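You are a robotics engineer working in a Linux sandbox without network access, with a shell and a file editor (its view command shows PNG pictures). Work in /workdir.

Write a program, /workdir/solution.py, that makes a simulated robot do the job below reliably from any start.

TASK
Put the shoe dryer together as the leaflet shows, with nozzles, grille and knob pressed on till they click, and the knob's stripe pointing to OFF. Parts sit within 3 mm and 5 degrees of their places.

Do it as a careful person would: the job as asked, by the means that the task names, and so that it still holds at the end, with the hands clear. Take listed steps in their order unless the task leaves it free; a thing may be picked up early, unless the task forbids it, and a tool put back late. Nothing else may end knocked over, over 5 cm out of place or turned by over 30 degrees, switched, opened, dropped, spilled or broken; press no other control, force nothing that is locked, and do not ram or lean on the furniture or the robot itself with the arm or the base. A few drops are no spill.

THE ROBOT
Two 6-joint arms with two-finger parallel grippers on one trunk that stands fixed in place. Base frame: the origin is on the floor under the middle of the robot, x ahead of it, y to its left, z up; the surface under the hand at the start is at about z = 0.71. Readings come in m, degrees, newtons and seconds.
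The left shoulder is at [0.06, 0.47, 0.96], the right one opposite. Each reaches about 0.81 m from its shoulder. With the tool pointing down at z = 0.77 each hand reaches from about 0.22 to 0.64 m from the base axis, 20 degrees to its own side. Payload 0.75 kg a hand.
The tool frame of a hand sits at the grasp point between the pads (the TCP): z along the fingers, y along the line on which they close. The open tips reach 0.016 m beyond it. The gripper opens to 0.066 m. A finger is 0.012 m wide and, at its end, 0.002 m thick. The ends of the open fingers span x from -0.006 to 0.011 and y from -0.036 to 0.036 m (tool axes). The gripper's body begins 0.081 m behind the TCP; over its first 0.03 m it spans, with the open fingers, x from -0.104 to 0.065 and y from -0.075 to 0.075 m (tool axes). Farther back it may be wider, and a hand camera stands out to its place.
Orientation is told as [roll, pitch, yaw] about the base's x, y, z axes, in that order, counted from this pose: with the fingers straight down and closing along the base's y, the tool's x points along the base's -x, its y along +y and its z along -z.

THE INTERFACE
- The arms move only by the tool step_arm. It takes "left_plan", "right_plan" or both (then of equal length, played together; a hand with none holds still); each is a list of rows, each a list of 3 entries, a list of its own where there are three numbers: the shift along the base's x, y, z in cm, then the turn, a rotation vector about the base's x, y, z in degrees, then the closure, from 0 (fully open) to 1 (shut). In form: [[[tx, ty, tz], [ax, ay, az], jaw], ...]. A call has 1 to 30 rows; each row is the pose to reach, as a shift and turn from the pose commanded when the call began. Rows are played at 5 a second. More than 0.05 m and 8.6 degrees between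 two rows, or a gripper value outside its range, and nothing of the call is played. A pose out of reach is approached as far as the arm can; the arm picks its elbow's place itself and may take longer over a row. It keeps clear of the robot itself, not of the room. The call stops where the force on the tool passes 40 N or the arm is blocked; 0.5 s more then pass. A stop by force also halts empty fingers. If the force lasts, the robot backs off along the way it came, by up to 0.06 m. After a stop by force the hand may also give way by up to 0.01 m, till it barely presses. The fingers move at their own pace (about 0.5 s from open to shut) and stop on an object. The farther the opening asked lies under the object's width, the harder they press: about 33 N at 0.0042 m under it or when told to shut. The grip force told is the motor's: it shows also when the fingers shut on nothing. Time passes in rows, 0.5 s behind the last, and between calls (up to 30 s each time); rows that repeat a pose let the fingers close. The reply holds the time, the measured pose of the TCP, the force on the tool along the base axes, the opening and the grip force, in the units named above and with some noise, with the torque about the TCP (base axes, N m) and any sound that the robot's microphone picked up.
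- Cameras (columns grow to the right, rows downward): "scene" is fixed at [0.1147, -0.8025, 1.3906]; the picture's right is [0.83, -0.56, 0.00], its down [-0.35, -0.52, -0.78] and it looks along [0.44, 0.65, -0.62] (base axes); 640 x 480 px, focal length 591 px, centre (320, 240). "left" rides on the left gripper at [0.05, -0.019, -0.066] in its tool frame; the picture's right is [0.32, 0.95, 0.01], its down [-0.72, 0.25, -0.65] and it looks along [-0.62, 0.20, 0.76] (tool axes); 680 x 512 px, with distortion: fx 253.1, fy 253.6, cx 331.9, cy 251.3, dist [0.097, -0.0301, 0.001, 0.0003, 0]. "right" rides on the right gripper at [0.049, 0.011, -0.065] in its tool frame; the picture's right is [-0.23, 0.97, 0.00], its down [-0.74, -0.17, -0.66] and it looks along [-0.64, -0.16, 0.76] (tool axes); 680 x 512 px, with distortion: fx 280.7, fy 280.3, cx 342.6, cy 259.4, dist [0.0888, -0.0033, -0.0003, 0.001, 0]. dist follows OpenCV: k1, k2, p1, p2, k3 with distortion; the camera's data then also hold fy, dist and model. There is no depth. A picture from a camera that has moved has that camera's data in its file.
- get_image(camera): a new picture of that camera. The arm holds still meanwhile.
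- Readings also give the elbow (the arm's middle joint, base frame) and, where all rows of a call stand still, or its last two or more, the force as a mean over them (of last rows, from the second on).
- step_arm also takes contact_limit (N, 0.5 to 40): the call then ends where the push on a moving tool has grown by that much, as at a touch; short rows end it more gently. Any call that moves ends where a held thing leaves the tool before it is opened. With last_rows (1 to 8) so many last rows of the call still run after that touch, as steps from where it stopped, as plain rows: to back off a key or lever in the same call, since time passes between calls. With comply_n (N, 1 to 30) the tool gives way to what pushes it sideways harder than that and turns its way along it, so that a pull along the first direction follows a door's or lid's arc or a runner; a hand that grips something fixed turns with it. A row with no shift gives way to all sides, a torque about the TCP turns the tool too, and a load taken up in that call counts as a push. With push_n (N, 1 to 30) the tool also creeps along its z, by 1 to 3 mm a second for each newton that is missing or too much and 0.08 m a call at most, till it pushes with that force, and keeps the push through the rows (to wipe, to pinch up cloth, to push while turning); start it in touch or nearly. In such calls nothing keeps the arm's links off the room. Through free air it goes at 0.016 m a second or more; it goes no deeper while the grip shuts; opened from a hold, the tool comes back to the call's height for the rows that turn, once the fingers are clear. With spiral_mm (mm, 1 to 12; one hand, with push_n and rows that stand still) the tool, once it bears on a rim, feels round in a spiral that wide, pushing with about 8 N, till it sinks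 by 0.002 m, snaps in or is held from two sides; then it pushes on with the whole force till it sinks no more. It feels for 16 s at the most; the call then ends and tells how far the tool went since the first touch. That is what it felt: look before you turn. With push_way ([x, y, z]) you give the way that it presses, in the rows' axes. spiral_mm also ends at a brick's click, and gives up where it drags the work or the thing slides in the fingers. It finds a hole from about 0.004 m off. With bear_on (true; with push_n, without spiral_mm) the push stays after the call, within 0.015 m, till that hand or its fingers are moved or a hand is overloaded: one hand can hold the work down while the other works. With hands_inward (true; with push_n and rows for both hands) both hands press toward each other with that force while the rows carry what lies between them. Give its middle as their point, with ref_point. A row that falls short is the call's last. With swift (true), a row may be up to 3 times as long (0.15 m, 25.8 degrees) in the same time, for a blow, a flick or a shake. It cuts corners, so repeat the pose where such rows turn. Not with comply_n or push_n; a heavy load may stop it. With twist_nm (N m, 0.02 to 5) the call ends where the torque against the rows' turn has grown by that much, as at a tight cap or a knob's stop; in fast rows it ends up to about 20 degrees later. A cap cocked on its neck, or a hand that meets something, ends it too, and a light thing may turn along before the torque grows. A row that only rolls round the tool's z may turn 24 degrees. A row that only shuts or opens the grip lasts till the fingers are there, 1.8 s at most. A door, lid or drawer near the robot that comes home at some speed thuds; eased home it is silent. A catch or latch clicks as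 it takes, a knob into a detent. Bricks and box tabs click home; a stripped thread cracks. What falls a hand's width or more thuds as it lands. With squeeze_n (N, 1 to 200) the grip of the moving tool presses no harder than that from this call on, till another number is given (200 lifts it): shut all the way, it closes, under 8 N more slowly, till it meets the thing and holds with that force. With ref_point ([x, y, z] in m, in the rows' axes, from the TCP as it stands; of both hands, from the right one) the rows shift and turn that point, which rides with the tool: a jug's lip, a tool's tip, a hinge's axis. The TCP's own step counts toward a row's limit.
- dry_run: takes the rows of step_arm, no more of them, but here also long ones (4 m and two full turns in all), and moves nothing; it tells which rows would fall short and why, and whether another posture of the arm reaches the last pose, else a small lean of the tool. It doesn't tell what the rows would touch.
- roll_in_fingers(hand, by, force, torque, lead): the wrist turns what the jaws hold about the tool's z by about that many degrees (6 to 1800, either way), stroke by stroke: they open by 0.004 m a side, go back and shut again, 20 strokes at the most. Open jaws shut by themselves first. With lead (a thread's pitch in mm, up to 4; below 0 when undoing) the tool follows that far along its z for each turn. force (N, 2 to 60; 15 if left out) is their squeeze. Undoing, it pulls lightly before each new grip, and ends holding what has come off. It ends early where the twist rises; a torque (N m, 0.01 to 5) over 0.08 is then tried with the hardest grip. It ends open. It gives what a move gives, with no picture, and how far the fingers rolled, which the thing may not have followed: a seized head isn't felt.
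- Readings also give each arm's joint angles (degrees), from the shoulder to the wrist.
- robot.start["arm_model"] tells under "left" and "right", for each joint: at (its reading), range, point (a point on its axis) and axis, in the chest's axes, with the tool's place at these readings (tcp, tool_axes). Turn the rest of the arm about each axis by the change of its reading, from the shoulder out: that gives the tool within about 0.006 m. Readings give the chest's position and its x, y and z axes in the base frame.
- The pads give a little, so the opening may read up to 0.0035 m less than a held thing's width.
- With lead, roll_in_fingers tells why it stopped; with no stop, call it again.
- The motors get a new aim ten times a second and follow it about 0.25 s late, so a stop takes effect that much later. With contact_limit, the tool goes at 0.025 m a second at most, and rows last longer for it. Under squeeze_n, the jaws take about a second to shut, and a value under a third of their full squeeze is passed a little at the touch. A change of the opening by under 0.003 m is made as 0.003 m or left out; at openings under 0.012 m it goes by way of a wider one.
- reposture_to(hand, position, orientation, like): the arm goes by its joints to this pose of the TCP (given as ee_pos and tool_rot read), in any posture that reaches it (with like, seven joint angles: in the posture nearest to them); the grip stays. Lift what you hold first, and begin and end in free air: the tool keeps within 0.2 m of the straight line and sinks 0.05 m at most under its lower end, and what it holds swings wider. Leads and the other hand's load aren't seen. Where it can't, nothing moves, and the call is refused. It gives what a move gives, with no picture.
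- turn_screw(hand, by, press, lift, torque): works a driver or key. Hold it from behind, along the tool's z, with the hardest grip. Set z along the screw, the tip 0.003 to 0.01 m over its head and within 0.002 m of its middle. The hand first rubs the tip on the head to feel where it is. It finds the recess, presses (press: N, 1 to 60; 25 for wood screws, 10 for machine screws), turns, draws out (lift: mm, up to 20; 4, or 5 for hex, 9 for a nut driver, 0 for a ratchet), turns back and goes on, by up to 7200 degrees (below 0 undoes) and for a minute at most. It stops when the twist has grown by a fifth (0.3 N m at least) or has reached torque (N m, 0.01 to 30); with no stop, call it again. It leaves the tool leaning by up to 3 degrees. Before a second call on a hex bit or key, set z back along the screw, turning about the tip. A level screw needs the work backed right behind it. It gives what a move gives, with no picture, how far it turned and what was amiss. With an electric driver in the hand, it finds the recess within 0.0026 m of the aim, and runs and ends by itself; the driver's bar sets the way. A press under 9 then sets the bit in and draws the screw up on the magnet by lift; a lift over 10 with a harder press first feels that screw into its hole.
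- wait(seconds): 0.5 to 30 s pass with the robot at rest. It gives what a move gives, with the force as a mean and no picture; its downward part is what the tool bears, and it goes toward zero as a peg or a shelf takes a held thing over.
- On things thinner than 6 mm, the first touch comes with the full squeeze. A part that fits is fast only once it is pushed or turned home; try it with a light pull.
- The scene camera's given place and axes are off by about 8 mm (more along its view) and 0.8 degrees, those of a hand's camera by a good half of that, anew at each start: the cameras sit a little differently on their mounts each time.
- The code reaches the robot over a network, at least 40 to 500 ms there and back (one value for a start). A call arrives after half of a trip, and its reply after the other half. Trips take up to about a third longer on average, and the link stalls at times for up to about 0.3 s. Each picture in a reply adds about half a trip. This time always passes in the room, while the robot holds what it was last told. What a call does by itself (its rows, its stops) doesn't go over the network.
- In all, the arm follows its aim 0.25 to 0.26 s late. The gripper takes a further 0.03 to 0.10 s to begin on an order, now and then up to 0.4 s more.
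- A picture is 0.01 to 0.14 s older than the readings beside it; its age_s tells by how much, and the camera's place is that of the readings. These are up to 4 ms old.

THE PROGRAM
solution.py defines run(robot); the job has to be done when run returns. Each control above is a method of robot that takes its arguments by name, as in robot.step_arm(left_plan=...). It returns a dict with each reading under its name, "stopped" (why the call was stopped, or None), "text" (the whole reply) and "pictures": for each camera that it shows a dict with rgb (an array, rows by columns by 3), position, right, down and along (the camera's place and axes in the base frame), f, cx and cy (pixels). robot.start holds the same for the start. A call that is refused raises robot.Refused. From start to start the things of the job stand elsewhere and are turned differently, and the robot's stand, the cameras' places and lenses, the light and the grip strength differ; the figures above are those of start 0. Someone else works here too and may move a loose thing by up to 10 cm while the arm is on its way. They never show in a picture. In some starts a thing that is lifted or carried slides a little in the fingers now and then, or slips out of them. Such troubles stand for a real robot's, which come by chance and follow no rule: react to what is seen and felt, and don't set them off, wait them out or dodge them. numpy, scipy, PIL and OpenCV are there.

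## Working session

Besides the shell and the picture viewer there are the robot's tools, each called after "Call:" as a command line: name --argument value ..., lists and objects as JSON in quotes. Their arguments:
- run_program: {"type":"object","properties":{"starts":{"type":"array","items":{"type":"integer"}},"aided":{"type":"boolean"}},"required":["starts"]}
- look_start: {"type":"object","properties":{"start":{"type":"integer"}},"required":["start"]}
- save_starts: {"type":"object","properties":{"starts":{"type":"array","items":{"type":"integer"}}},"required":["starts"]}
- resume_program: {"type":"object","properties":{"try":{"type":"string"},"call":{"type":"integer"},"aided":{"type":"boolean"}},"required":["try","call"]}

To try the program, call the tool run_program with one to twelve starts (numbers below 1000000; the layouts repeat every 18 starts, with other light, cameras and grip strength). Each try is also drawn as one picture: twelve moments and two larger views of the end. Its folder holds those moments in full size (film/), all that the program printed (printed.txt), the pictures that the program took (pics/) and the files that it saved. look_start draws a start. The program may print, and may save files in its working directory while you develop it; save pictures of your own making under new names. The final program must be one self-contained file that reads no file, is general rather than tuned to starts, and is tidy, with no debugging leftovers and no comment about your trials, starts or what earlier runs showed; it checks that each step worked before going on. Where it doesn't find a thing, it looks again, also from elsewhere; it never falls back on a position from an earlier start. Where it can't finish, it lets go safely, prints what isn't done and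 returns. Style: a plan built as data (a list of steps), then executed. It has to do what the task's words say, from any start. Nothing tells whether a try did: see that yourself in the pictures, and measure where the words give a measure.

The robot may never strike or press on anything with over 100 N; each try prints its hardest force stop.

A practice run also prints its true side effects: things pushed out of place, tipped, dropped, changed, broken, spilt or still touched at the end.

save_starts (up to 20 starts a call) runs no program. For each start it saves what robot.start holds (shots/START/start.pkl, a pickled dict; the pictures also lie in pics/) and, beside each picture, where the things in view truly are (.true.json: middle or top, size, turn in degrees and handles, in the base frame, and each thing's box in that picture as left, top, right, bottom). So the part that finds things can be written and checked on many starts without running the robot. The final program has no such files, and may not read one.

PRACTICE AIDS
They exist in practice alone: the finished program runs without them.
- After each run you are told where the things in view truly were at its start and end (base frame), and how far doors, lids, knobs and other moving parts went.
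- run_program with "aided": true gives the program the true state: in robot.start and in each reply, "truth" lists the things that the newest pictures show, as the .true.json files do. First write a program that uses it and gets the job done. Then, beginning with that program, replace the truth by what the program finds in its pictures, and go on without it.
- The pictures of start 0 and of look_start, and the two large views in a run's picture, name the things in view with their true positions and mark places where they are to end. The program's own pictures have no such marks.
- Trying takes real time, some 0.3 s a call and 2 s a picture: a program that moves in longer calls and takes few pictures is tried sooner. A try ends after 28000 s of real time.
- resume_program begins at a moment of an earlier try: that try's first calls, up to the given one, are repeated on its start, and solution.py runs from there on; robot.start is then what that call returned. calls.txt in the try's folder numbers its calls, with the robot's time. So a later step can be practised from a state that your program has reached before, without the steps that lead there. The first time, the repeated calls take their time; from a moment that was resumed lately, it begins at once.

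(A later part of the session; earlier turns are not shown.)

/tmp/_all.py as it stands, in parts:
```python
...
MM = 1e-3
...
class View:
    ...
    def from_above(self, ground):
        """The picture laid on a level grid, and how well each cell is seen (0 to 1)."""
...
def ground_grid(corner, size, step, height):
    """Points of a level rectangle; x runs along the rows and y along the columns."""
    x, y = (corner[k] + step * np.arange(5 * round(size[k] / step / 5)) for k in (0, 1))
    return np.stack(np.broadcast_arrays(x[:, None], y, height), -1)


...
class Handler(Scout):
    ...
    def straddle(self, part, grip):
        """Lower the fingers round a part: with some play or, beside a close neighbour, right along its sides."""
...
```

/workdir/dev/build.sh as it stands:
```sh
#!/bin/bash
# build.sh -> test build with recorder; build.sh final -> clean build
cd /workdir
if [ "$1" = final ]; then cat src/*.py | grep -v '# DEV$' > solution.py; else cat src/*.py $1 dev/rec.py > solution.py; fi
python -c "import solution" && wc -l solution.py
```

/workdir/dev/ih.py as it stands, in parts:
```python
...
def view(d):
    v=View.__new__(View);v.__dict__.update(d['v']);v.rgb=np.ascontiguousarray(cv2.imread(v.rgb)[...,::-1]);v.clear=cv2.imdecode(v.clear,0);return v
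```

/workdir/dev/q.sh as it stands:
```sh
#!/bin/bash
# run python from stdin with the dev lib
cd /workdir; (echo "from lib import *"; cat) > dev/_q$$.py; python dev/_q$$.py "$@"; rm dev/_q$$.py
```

Call:
run_program --starts '[4,22,40,76,94,112]' --aided true

```text
start 4: the program ran to its end; ended at 381 s after 141 calls; force stops 0; side effects: none; picture: runs/022_start4/film.png
truly, at the start (base frame, m): shoe dryer middle [0.556, -0.096, 0.75], turned -84.0 degrees; drip cup middle [0.432, 0.281, 0.725], turned 179.0 degrees; air pipe middle [0.599, 0.275, 0.775], turned -97.0 degrees; drip cup middle [0.531, 0.125, 0.725], turned -84.0 degrees; air pipe middle [0.627, 0.14, 0.775], turned -151.0 degrees; drip cup middle [0.604, -0.329, 0.725], turned 8.0 degrees; air pipe middle [0.662, -0.321, 0.775], turned 32.0 degrees; drip cup middle [0.435, -0.265, 0.725], turned -121.0 degrees; air pipe middle [0.652, -0.435, 0.775], turned 86.0 degrees; air filter middle [0.419, 0.193, 0.725], turned -130.0 degrees; scent cartridge middle [0.443, -0.35, 0.735], turned 51.0 degrees; air nozzle middle [0.317, 0.315, 0.726], turned -171.0 degrees; air nozzle middle [0.563, 0.335, 0.726], turned 87.0 degrees; air nozzle middle [0.597, -0.424, 0.734], turned -50.0 degrees; air nozzle middle [0.529, -0.434, 0.739], turned 8.0 degrees; filter grille middle [0.396, 0.11, 0.727], turned -84.0 degrees
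truly, at the end (base frame, m): shoe dryer middle [0.545, -0.093, 0.75], turned -85.0 degrees; drip cup middle [0.432, 0.281, 0.725], turned 179.0 degrees; air pipe middle [0.599, 0.275, 0.775], turned -97.0 degrees; drip cup middle [0.531, 0.125, 0.725], turned -84.0 degrees; air pipe middle [0.627, 0.14, 0.775], turned -151.0 degrees; drip cup middle [0.604, -0.329, 0.725], turned 8.0 degrees; air pipe middle [0.662, -0.321, 0.775], turned 32.0 degrees; drip cup middle [0.435, -0.265, 0.725], turned -121.0 degrees; air pipe middle [0.652, -0.435, 0.775], turned 86.0 degrees; air filter middle [0.419, 0.193, 0.725], turned -130.0 degrees; scent cartridge middle [0.443, -0.35, 0.735], turned 51.0 degrees; air nozzle middle [0.317, 0.315, 0.726], turned -171.0 degrees; air nozzle middle [0.376, -0.007, 0.726], turned 45.0 degrees; air nozzle middle [0.597, -0.424, 0.734], turned -50.0 degrees; air nozzle middle [0.529, -0.434, 0.739], turned 8.0 degrees; filter grille middle [0.396, 0.11, 0.727], turned -84.0 degrees
base at [ 0.59 -0.08  0.76]
drawn to [ 0.54 -0.09  0.76]
cpu 127 s, calls 141

start 22: the program ran to its end; ended at 352 s after 136 calls; force stops 0; side effects: none; picture: runs/022_start22/film.png
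truly, at the start (base frame, m): shoe dryer middle [0.556, -0.096, 0.75], turned -84.0 degrees; drip cup middle [0.432, 0.281, 0.725], turned 179.0 degrees; air pipe middle [0.599, 0.275, 0.775], turned -97.0 degrees; drip cup middle [0.531, 0.125, 0.725], turned -84.0 degrees; air pipe middle [0.627, 0.14, 0.775], turned -151.0 degrees; drip cup middle [0.604, -0.329, 0.725], turned 8.0 degrees; air pipe middle [0.662, -0.321, 0.775], turned 32.0 degrees; drip cup middle [0.435, -0.265, 0.725], turned -121.0 degrees; air pipe middle [0.652, -0.435, 0.775], turned 86.0 degrees; air filter middle [0.419, 0.193, 0.725], turned -130.0 degrees; scent cartridge middle [0.443, -0.35, 0.735], turned 51.0 degrees; air nozzle middle [0.317, 0.315, 0.726], turned -171.0 degrees; air nozzle middle [0.563, 0.335, 0.726], turned 87.0 degrees; air nozzle middle [0.597, -0.424, 0.734], turned -50.0 degrees; air nozzle middle [0.529, -0.434, 0.739], turned 8.0 degrees; filter grille middle [0.396, 0.11, 0.727], turned -84.0 degrees
truly, at the end (base frame, m): shoe dryer middle [0.534, -0.093, 0.75], turned -85.0 degrees; drip cup middle [0.432, 0.281, 0.725], turned 179.0 degrees; air pipe middle [0.599, 0.275, 0.775], turned -97.0 degrees; drip cup middle [0.531, 0.125, 0.725], turned -84.0 degrees; air pipe middle [0.627, 0.14, 0.775], turned -151.0 degrees; drip cup middle [0.604, -0.329, 0.725], turned 8.0 degrees; air pipe middle [0.662, -0.321, 0.775], turned 32.0 degrees; drip cup middle [0.435, -0.265, 0.725], turned -121.0 degrees; air pipe middle [0.652, -0.435, 0.775], turned 86.0 degrees; air filter middle [0.419, 0.193, 0.725], turned -130.0 degrees; scent cartridge middle [0.443, -0.35, 0.735], turned 51.0 degrees; air nozzle middle [0.317, 0.315, 0.726], turned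 -171.0 degrees; air nozzle middle [0.374, -0.008, 0.726], turned 44.0 degrees; air nozzle middle [0.597, -0.424, 0.734], turned -50.0 degrees; air nozzle middle [0.529, -0.434, 0.739], turned 8.0 degrees; filter grille middle [0.396, 0.11, 0.727], turned -84.0 degrees
base at [ 0.60 -0.08  0.76]
drawn to [ 0.53 -0.09  0.76]
cpu 127 s, calls 136

start 40: the program ran to its end; ended at 395 s after 139 calls; force stops 0; side effects: none; picture: runs/022_start40/film.png
truly, at the start (base frame, m): shoe dryer middle [0.556, -0.096, 0.75], turned -84.0 degrees; drip cup middle [0.432, 0.281, 0.725], turned 179.0 degrees; air pipe middle [0.599, 0.275, 0.775], turned -97.0 degrees; drip cup middle [0.531, 0.125, 0.725], turned -84.0 degrees; air pipe middle [0.627, 0.14, 0.775], turned -151.0 degrees; drip cup middle [0.604, -0.329, 0.725], turned 8.0 degrees; air pipe middle [0.662, -0.321, 0.775], turned 32.0 degrees; drip cup middle [0.435, -0.265, 0.725], turned -121.0 degrees; air pipe middle [0.652, -0.435, 0.775], turned 86.0 degrees; air filter middle [0.419, 0.193, 0.725], turned -130.0 degrees; scent cartridge middle [0.443, -0.35, 0.735], turned 51.0 degrees; air nozzle middle [0.317, 0.315, 0.726], turned -171.0 degrees; air nozzle middle [0.563, 0.335, 0.726], turned 87.0 degrees; air nozzle middle [0.597, -0.424, 0.734], turned -50.0 degrees; air nozzle middle [0.529, -0.434, 0.739], turned 8.0 degrees; filter grille middle [0.396, 0.11, 0.727], turned -84.0 degrees
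truly, at the end (base frame, m): shoe dryer middle [0.537, -0.092, 0.75], turned -85.0 degrees; drip cup middle [0.432, 0.281, 0.725], turned 179.0 degrees; air pipe middle [0.599, 0.275, 0.775], turned -97.0 degrees; drip cup middle [0.531, 0.125, 0.725], turned -84.0 degrees; air pipe middle [0.627, 0.14, 0.775], turned -151.0 degrees; drip cup middle [0.604, -0.329, 0.725], turned 8.0 degrees; air pipe middle [0.662, -0.321, 0.775], turned 32.0 degrees; drip cup middle [0.435, -0.265, 0.725], turned -121.0 degrees; air pipe middle [0.652, -0.435, 0.775], turned 86.0 degrees; air filter middle [0.419, 0.193, 0.725], turned -130.0 degrees; scent cartridge middle [0.443, -0.35, 0.735], turned 51.0 degrees; air nozzle middle [0.317, 0.315, 0.726], turned -171.0 degrees; air nozzle middle [0.378, -0.003, 0.726], turned 45.0 degrees; air nozzle middle [0.597, -0.424, 0.734], turned -50.0 degrees; air nozzle middle [0.529, -0.434, 0.739], turned 8.0 degrees; filter grille middle [0.396, 0.11, 0.727], turned -84.0 degrees
base at [ 0.60 -0.08  0.76]
drawn to [ 0.54 -0.09  0.76]
cpu 140 s, calls 139

start 76: the program ran to its end; ended at 535 s after 190 calls; force stops 0; side effects: none; picture: runs/022_start76/film.png
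truly, at the start (base frame, m): shoe dryer middle [0.556, -0.096, 0.75], turned -84.0 degrees; drip cup middle [0.432, 0.281, 0.725], turned 179.0 degrees; air pipe middle [0.599, 0.275, 0.775], turned -97.0 degrees; drip cup middle [0.531, 0.125, 0.725], turned -84.0 degrees; air pipe middle [0.627, 0.14, 0.775], turned -151.0 degrees; drip cup middle [0.604, -0.329, 0.725], turned 8.0 degrees; air pipe middle [0.662, -0.321, 0.775], turned 32.0 degrees; drip cup middle [0.435, -0.265, 0.725], turned -121.0 degrees; air pipe middle [0.652, -0.435, 0.775], turned 86.0 degrees; air filter middle [0.419, 0.193, 0.725], turned -130.0 degrees; scent cartridge middle [0.443, -0.35, 0.735], turned 51.0 degrees; air nozzle middle [0.317, 0.315, 0.726], turned -171.0 degrees; air nozzle middle [0.563, 0.335, 0.726], turned 87.0 degrees; air nozzle middle [0.597, -0.424, 0.734], turned -50.0 degrees; air nozzle middle [0.529, -0.434, 0.739], turned 8.0 degrees; filter grille middle [0.396, 0.11, 0.727], turned -84.0 degrees
truly, at the end (base frame, m): shoe dryer middle [0.54, -0.093, 0.75], turned -87.0 degrees; drip cup middle [0.432, 0.281, 0.725], turned 179.0 degrees; air pipe middle [0.599, 0.275, 0.775], turned -97.0 degrees; drip cup middle [0.531, 0.125, 0.725], turned -84.0 degrees; air pipe middle [0.627, 0.14, 0.775], turned -151.0 degrees; drip cup middle [0.604, -0.329, 0.725], turned 8.0 degrees; air pipe middle [0.662, -0.321, 0.775], turned 32.0 degrees; drip cup middle [0.435, -0.265, 0.725], turned -121.0 degrees; air pipe middle [0.652, -0.435, 0.775], turned 86.0 degrees; air filter middle [0.419, 0.193, 0.725], turned -130.0 degrees; scent cartridge middle [0.443, -0.35, 0.735], turned 51.0 degrees; air nozzle middle [0.317, 0.315, 0.726], turned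 -171.0 degrees; air nozzle middle [0.519, 0.226, 0.734], turned 45.0 degrees; air nozzle middle [0.597, -0.424, 0.734], turned -50.0 degrees; air nozzle middle [0.529, -0.434, 0.739], turned 8.0 degrees; filter grille middle [0.396, 0.11, 0.727], turned -84.0 degrees
Setback: the pictures of the base don't agree
base at [ 0.62 -0.08  0.76]
drawn to [ 0.54 -0.09  0.76]
cpu 169 s, calls 190

start 94: the program ran to its end; ended at 390 s after 140 calls; force stops 0; side effects: none; picture: runs/022_start94/film.png
truly, at the start (base frame, m): shoe dryer middle [0.557, -0.095, 0.75], turned -84.0 degrees; drip cup middle [0.432, 0.282, 0.725], turned 179.0 degrees; air pipe middle [0.599, 0.276, 0.775], turned -97.0 degrees; drip cup middle [0.531, 0.126, 0.725], turned -84.0 degrees; air pipe middle [0.627, 0.14, 0.775], turned -151.0 degrees; drip cup middle [0.604, -0.328, 0.725], turned 8.0 degrees; air pipe middle [0.662, -0.321, 0.775], turned 32.0 degrees; drip cup middle [0.435, -0.265, 0.725], turned -121.0 degrees; air pipe middle [0.652, -0.435, 0.775], turned 86.0 degrees; air filter middle [0.419, 0.193, 0.725], turned -130.0 degrees; scent cartridge middle [0.443, -0.35, 0.735], turned 51.0 degrees; air nozzle middle [0.317, 0.315, 0.726], turned -171.0 degrees; air nozzle middle [0.562, 0.335, 0.726], turned 87.0 degrees; air nozzle middle [0.597, -0.424, 0.734], turned -50.0 degrees; air nozzle middle [0.529, -0.434, 0.739], turned 8.0 degrees; filter grille middle [0.396, 0.11, 0.727], turned -84.0 degrees
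truly, at the end (base frame, m): shoe dryer middle [0.536, -0.092, 0.75], turned -85.0 degrees; drip cup middle [0.432, 0.282, 0.725], turned 179.0 degrees; air pipe middle [0.599, 0.276, 0.775], turned -97.0 degrees; drip cup middle [0.531, 0.126, 0.725], turned -84.0 degrees; air pipe middle [0.627, 0.14, 0.775], turned -151.0 degrees; drip cup middle [0.604, -0.328, 0.725], turned 8.0 degrees; air pipe middle [0.662, -0.321, 0.775], turned 32.0 degrees; drip cup middle [0.435, -0.265, 0.725], turned -121.0 degrees; air pipe middle [0.652, -0.435, 0.775], turned 86.0 degrees; air filter middle [0.419, 0.193, 0.725], turned -130.0 degrees; scent cartridge middle [0.443, -0.35, 0.735], turned 51.0 degrees; air nozzle middle [0.317, 0.315, 0.726], turned -171.0 degrees; air nozzle middle [0.377, -0.007, 0.726], turned 45.0 degrees; air nozzle middle [0.597, -0.424, 0.734], turned -50.0 degrees; air nozzle middle [0.529, -0.434, 0.739], turned 8.0 degrees; filter grille middle [0.396, 0.11, 0.727], turned -84.0 degrees
base at [ 0.59 -0.08  0.76]
drawn to [ 0.53 -0.09  0.76]
cpu 118 s, calls 140

start 112: the program ran to its end; ended at 356 s after 133 calls; force stops 0; side effects: none; picture: runs/022_start112/film.png
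truly, at the start (base frame, m): shoe dryer middle [0.556, -0.096, 0.75], turned -84.0 degrees; drip cup middle [0.432, 0.281, 0.725], turned 179.0 degrees; air pipe middle [0.599, 0.275, 0.775], turned -97.0 degrees; drip cup middle [0.531, 0.125, 0.725], turned -84.0 degrees; air pipe middle [0.627, 0.14, 0.775], turned -151.0 degrees; drip cup middle [0.604, -0.329, 0.725], turned 8.0 degrees; air pipe middle [0.662, -0.321, 0.775], turned 32.0 degrees; drip cup middle [0.435, -0.265, 0.725], turned -121.0 degrees; air pipe middle [0.652, -0.435, 0.775], turned 86.0 degrees; air filter middle [0.419, 0.193, 0.725], turned -130.0 degrees; scent cartridge middle [0.443, -0.35, 0.735], turned 51.0 degrees; air nozzle middle [0.317, 0.315, 0.726], turned -171.0 degrees; air nozzle middle [0.563, 0.335, 0.726], turned 87.0 degrees; air nozzle middle [0.597, -0.424, 0.734], turned -50.0 degrees; air nozzle middle [0.529, -0.434, 0.739], turned 8.0 degrees; filter grille middle [0.396, 0.11, 0.727], turned -84.0 degrees
truly, at the end (base frame, m): shoe dryer middle [0.599, -0.081, 0.75], turned -83.0 degrees; drip cup middle [0.432, 0.281, 0.725], turned 179.0 degrees; air pipe middle [0.599, 0.275, 0.775], turned -97.0 degrees; drip cup middle [0.531, 0.125, 0.725], turned -84.0 degrees; air pipe middle [0.627, 0.14, 0.775], turned -151.0 degrees; drip cup middle [0.604, -0.329, 0.725], turned 8.0 degrees; air pipe middle [0.662, -0.321, 0.775], turned 32.0 degrees; drip cup middle [0.435, -0.265, 0.725], turned -121.0 degrees; air pipe middle [0.652, -0.435, 0.775], turned 86.0 degrees; air filter middle [0.419, 0.193, 0.725], turned -130.0 degrees; scent cartridge middle [0.443, -0.35, 0.735], turned 51.0 degrees; air nozzle middle [0.317, 0.315, 0.726], turned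 -171.0 degrees; air nozzle middle [0.378, -0.006, 0.726], turned 45.0 degrees; air nozzle middle [0.597, -0.424, 0.734], turned -50.0 degrees; air nozzle middle [0.529, -0.434, 0.739], turned 8.0 degrees; filter grille middle [0.396, 0.11, 0.727], turned -84.0 degrees
base at [ 0.60 -0.08  0.76]
cpu 134 s, calls 133
```

```bash
cd /workdir && for n in 4 22 40 76 94 112; do echo == $n; sed -n '/====/,$p' runs/022_start$n/log.txt | grep -v "examined\|inhand\|review" | cut -c1-100 | grep -v "seen" ; done; bash dev/q.sh <<'E'
ims=[[],[]]
for n in(4,22,40,76,94,112):
    r=Run(f'022_start{n}')
    for row,k in zip(ims,[k for k in r.K if k[1]=='tin']):
        g=ground_grid(k[2][0][:2]-.075,(.15,.15),.5*MM,k[2][0][2]+.007)
        row.append(r.view(k[0]).from_above(g)[0][::-1,::-1,::-1])
cv2.imwrite('/tmp/a.png',np.vstack([np.hstack(r) for r in ims]))
E
```

```text
== 4
78 ==== left 102.00 5.76 False
86 slack 1.20
87 settle [ 2.03 -2.57  4.02] [ 0.14 -0.35 -0.15  0.42  0.03 -0.25]
88 settle [ 2.80 -2.34  3.82] [ 0.16 -0.32 -0.14  0.24 -0.24 -0.04]
89 settle [ 1.17 -1.47  3.01] [ 0.12 -0.27 -0.15 -0.00  0.20 -0.18]
90 settle [ 1.19 -1.37  2.91] [ 0.13 -0.28 -0.10 -0.10  0.09  0.19]
91 settle [ 1.16 -1.36  2.90] [ 0.13 -0.25 -0.19 -0.14  0.24  0.25]
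93 closed 36.00 37.53
99 push 3 [ 1.18 -0.77  0.01] [-4.4, 7.2, 5.0] 
100 push 0 [ 0.55 -0.30  0.10] [3.3, -3.6, -1.4] 
104 DRAW [5.52 0.50 0.00]
107 settle [ 0.13  0.45 -0.11] [ 0.03  0.04 -0.02 -0.09 -0.09  0.00]
110 push 0 [0.10 0.00 0.10] [-0.8, 0.1, 4.3] 
121 dryer 8.16 0.70 878
121 DRAW [-6.00  0.00  0.00]
123 settle [ 0.26 -0.26 -1.00] [-0.00  0.07  0.10 -0.20 -0.21 -0.01]
126 push 0 [ 0.00 -0.10 -0.10] [1.4, 0.8, -5.4] 
138 dryer 4.65 0.71 906
== 22
76 ==== left 102.00 5.75 False
84 slack 1.20
85 settle [ 0.84 -2.26  3.51] [ 0.07 -0.38  0.04  0.65  0.07 -0.73]
86 settle [ 1.32 -0.96  1.81] [ 0.09 -0.21  0.08  0.05 -0.34  0.11]
87 settle [ 1.27 -0.73  0.90] [ 0.10 -0.03 -0.13 -0.16 -0.12  0.33]
88 settle [ 0.08 -0.38  0.79] [ 0.10 -0.07 -0.10 -0.36  0.17  0.57]
90 closed 36.10 37.49
96 push 3 [ 0.15  0.27 -1.48] [-3.3, 3.4, 4.0] 
97 push 0 [ 0.14  0.71 -1.59] [-1.2, 4.1, -1.2] 
101 DRAW [6.74 0.50 0.00]
104 settle [ 0.40  0.69 -0.94] [ 0.09  0.21 -0.12 -0.46 -0.09  0.52]
107 push 0 [-0.25 -0.01  0.19] [-3.9, -4.2, -3.6] 
117 dryer 9.69 0.65 928
117 DRAW [-8.00  0.00  0.00]
119 settle [ 0.84  0.09 -0.28] [-0.01  0.18 -0.27 -0.13  0.06  0.21]
122 push 0 [-0.01 -0.11 -0.19] [3.3, 5.0, 3.4] 
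132 dryer 6.18 0.68 843
== 40
78 ==== left 102.00 5.75 False
86 slack 1.20
87 settle [ 0.61 -2.38  3.86] [ 0.26 -0.61  0.45  0.14 -0.52  0.17]
88 settle [ 1.67 -1.49  2.95] [ 0.21 -0.31 -0.04 -0.31 -0.18  0.17]
89 settle [ 1.87 -1.69  2.87] [ 0.11 -0.27 -0.04  0.21 -0.22 -0.17]
90 settle [ 1.65 -1.38  2.67] [ 0.10 -0.26 -0.03  0.14 -0.17  0.08]
91 settle [ 1.55 -1.38  2.67] [ 0.10 -0.27  0.00  0.14 -0.19  0.08]
93 closed 36.00 37.52
99 push 3 [ 0.36 -0.04  0.00] [-5.9, 7.2, 6.7] 
100 push 0 [0.14 1.03 0.20] [-1.0, 0.5, 0.7] 
104 DRAW [6.89 0.50 0.00]
107 settle [0.58 0.36 0.60] [ 0.11  0.04 -0.09 -0.59  0.09  0.56]
110 push 0 [0.15 0.04 0.08] [2.1, 3.3, 0.9] 
121 dryer 11.34 0.70 966
121 DRAW [-8.00  0.00  0.00]
123 settle [ 0.21 -0.16  0.09] [-0.01  0.22 -0.53  0.13  0.57 -0.37]
126 push 0 [-0.93 -0.08 -0.00] [-2.2, -3.9, -5.1] 
136 dryer 6.71 0.73 1005
== 76
146 ==== left 96.00 5.88 False
154 slack 1.20
155 settle [ 3.37 -3.09  4.45] [ 0.25 -0.23 -0.54  0.02  0.17  0.47]
156 settle [ 2.17 -1.86  0.84] [ 0.16  0.04 -0.23  0.13 -0.29 -0.04]
157 settle [ 0.44 -0.94  0.65] [ 0.05  0.01 -0.16  0.10  0.14 -0.20]
159 closed 36.00 37.57
165 push 3 [0.72 0.29 0.06] [-9.4, 4.9, 8.5] 
166 push 0 [ 1.11  0.23 -0.04] [2.6, -1.0, -1.5] 
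170 DRAW [-10.00   0.00   0.00]
174 settle [-0.94 -0.60  0.26] [-0.04 -0.38  0.70  0.07 -0.42  0.02]
177 push 0 [-0.02 -0.06 -0.11] [-3.5, -5.1, -2.1] 
187 dryer 9.56 0.72 1010
== 94
78 ==== left 102.00 5.74 False
86 slack 1.20
87 settle [ 1.83 -1.63  4.12] [ 0.07 -0.42 -0.04  0.29 -0.01 -0.39]
88 settle [ 1.70 -1.63  3.12] [ 0.07 -0.28 -0.11  0.27 -0.00 -0.27]
89 settle [ 1.71 -1.53  3.02] [ 0.07 -0.27 -0.10  0.24 -0.04 -0.15]
90 settle [ 1.52 -1.43  2.62] [ 0.07 -0.26 -0.03  0.22 -0.14 -0.05]
91 settle [ 1.09 -1.33  2.22] [ 0.07 -0.22 -0.01  0.24 -0.09 -0.06]
93 closed 36.00 37.56
99 push 3 [ 0.65 -0.14 -0.17] [-5.6, 9.2, 5.4] 
100 push 0 [ 0.70 -0.05 -0.07] [-0.3, 0.8, -0.9] 
104 DRAW [5.75 0.50 0.00]
107 settle [ 0.57 -0.34  0.02] [ 0.05  0.03  0.02 -0.53 -0.02  0.47]
110 push 0 [0.35 0.09 0.19] [-4.9, -5.6, -2.8] 
122 dryer 7.12 0.74 981
122 DRAW [-7.00  0.00  0.00]
124 settle [ 0.16 -0.25 -0.38] [-0.01  0.00  0.09 -0.10 -0.12  0.10]
127 push 0 [-0.75 -0.32 -0.09] [0.1, -0.8, 0.3] 
137 dryer 5.31 0.76 1028
== 112
78 ==== left 102.00 5.75 False
86 slack 1.20
87 settle [ 1.70 -2.37  3.98] [ 0.19 -0.44  0.05  0.18 -0.20  0.19]
88 settle [ 1.59 -2.24  3.78] [ 0.20 -0.42  0.03  0.07 -0.17  0.09]
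89 settle [ 1.59 -2.14  3.78] [ 0.19 -0.42  0.04  0.08 -0.17  0.08]
90 settle [ 1.59 -2.14  3.78] [ 0.19 -0.42  0.04  0.08 -0.17  0.08]
91 settle [ 1.59 -2.14  3.68] [ 0.18 -0.40  0.02  0.13 -0.16 -0.07]
91 slack -2.00
92 settle [ 1.71 -2.13  3.47] [ 0.17 -0.25 -0.30 -0.04  0.27  0.33]
93 settle [ 2.09 -2.08  3.08] [ 0.11 -0.25 -0.11  0.34 -0.15 -0.31]
94 settle [ 2.19 -2.07  3.08] [ 0.12 -0.25 -0.13  0.29 -0.16 -0.17]
95 settle [ 2.20 -2.07  3.08] [ 0.13 -0.26 -0.11  0.25 -0.19 -0.03]
96 settle [ 2.20 -2.07  3.08] [ 0.13 -0.26 -0.11  0.25 -0.19 -0.03]
96 slack 1.20
97 settle [ 2.09 -2.60  3.09] [ 0.15 -0.25 -0.10  0.43 -0.20 -0.16]
98 settle [ 2.09 -2.61  3.09] [ 0.14 -0.25 -0.12  0.47 -0.17 -0.30]
99 settle [ 2.09 -2.61  3.09] [ 0.14 -0.25 -0.12  0.47 -0.17 -0.30]
100 settle [ 1.17 -1.31  2.17] [ 0.13 -0.25  0.05  0.03 -0.23 -0.04]
101 settle [ 0.48 -0.50  0.47] [ 0.01 -0.01 -0.06  0.13 -0.01 -0.30]
103 closed 36.30 37.53
109 push 3 [ 1.13 -0.16 -0.20] [-5.9, 7.2, 5.3] 
110 push 0 [1.34 0.27 0.10] [-0.7, 1.6, -1.0] 
114 DRAW [6.28 0.50 0.00]
117 settle [-0.75  0.30 -0.14] [ 0.05  0.01 -0.05  0.26  0.15 -0.27]
120 push 0 [0.34 0.06 0.08] [-1.5, -1.3, 2.0] 
130 dryer 8.97 0.74 954
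```

View /tmp/a.png

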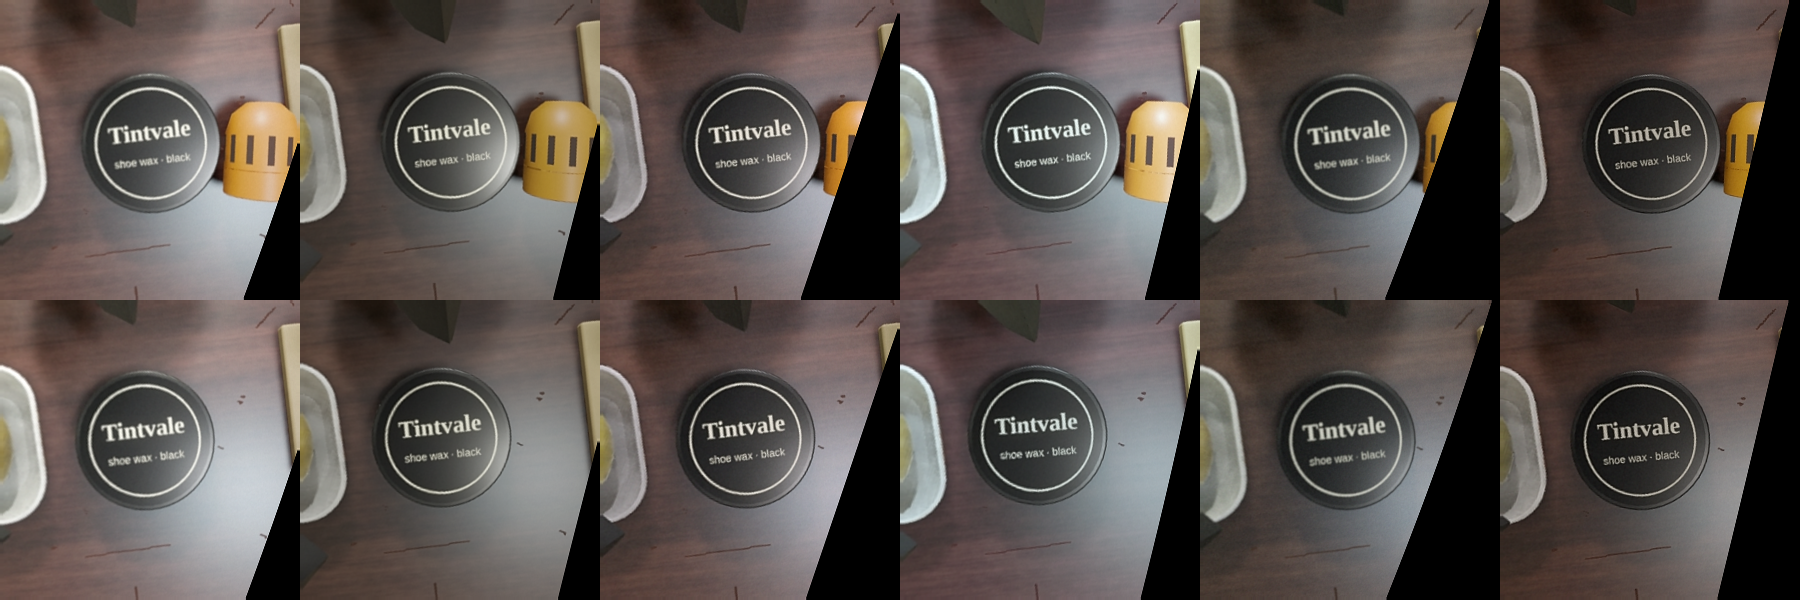

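```bash
cd /workdir && cp -r src dev/src_run023 && bash dev/build.sh
```

```text
2143 solution.py
```

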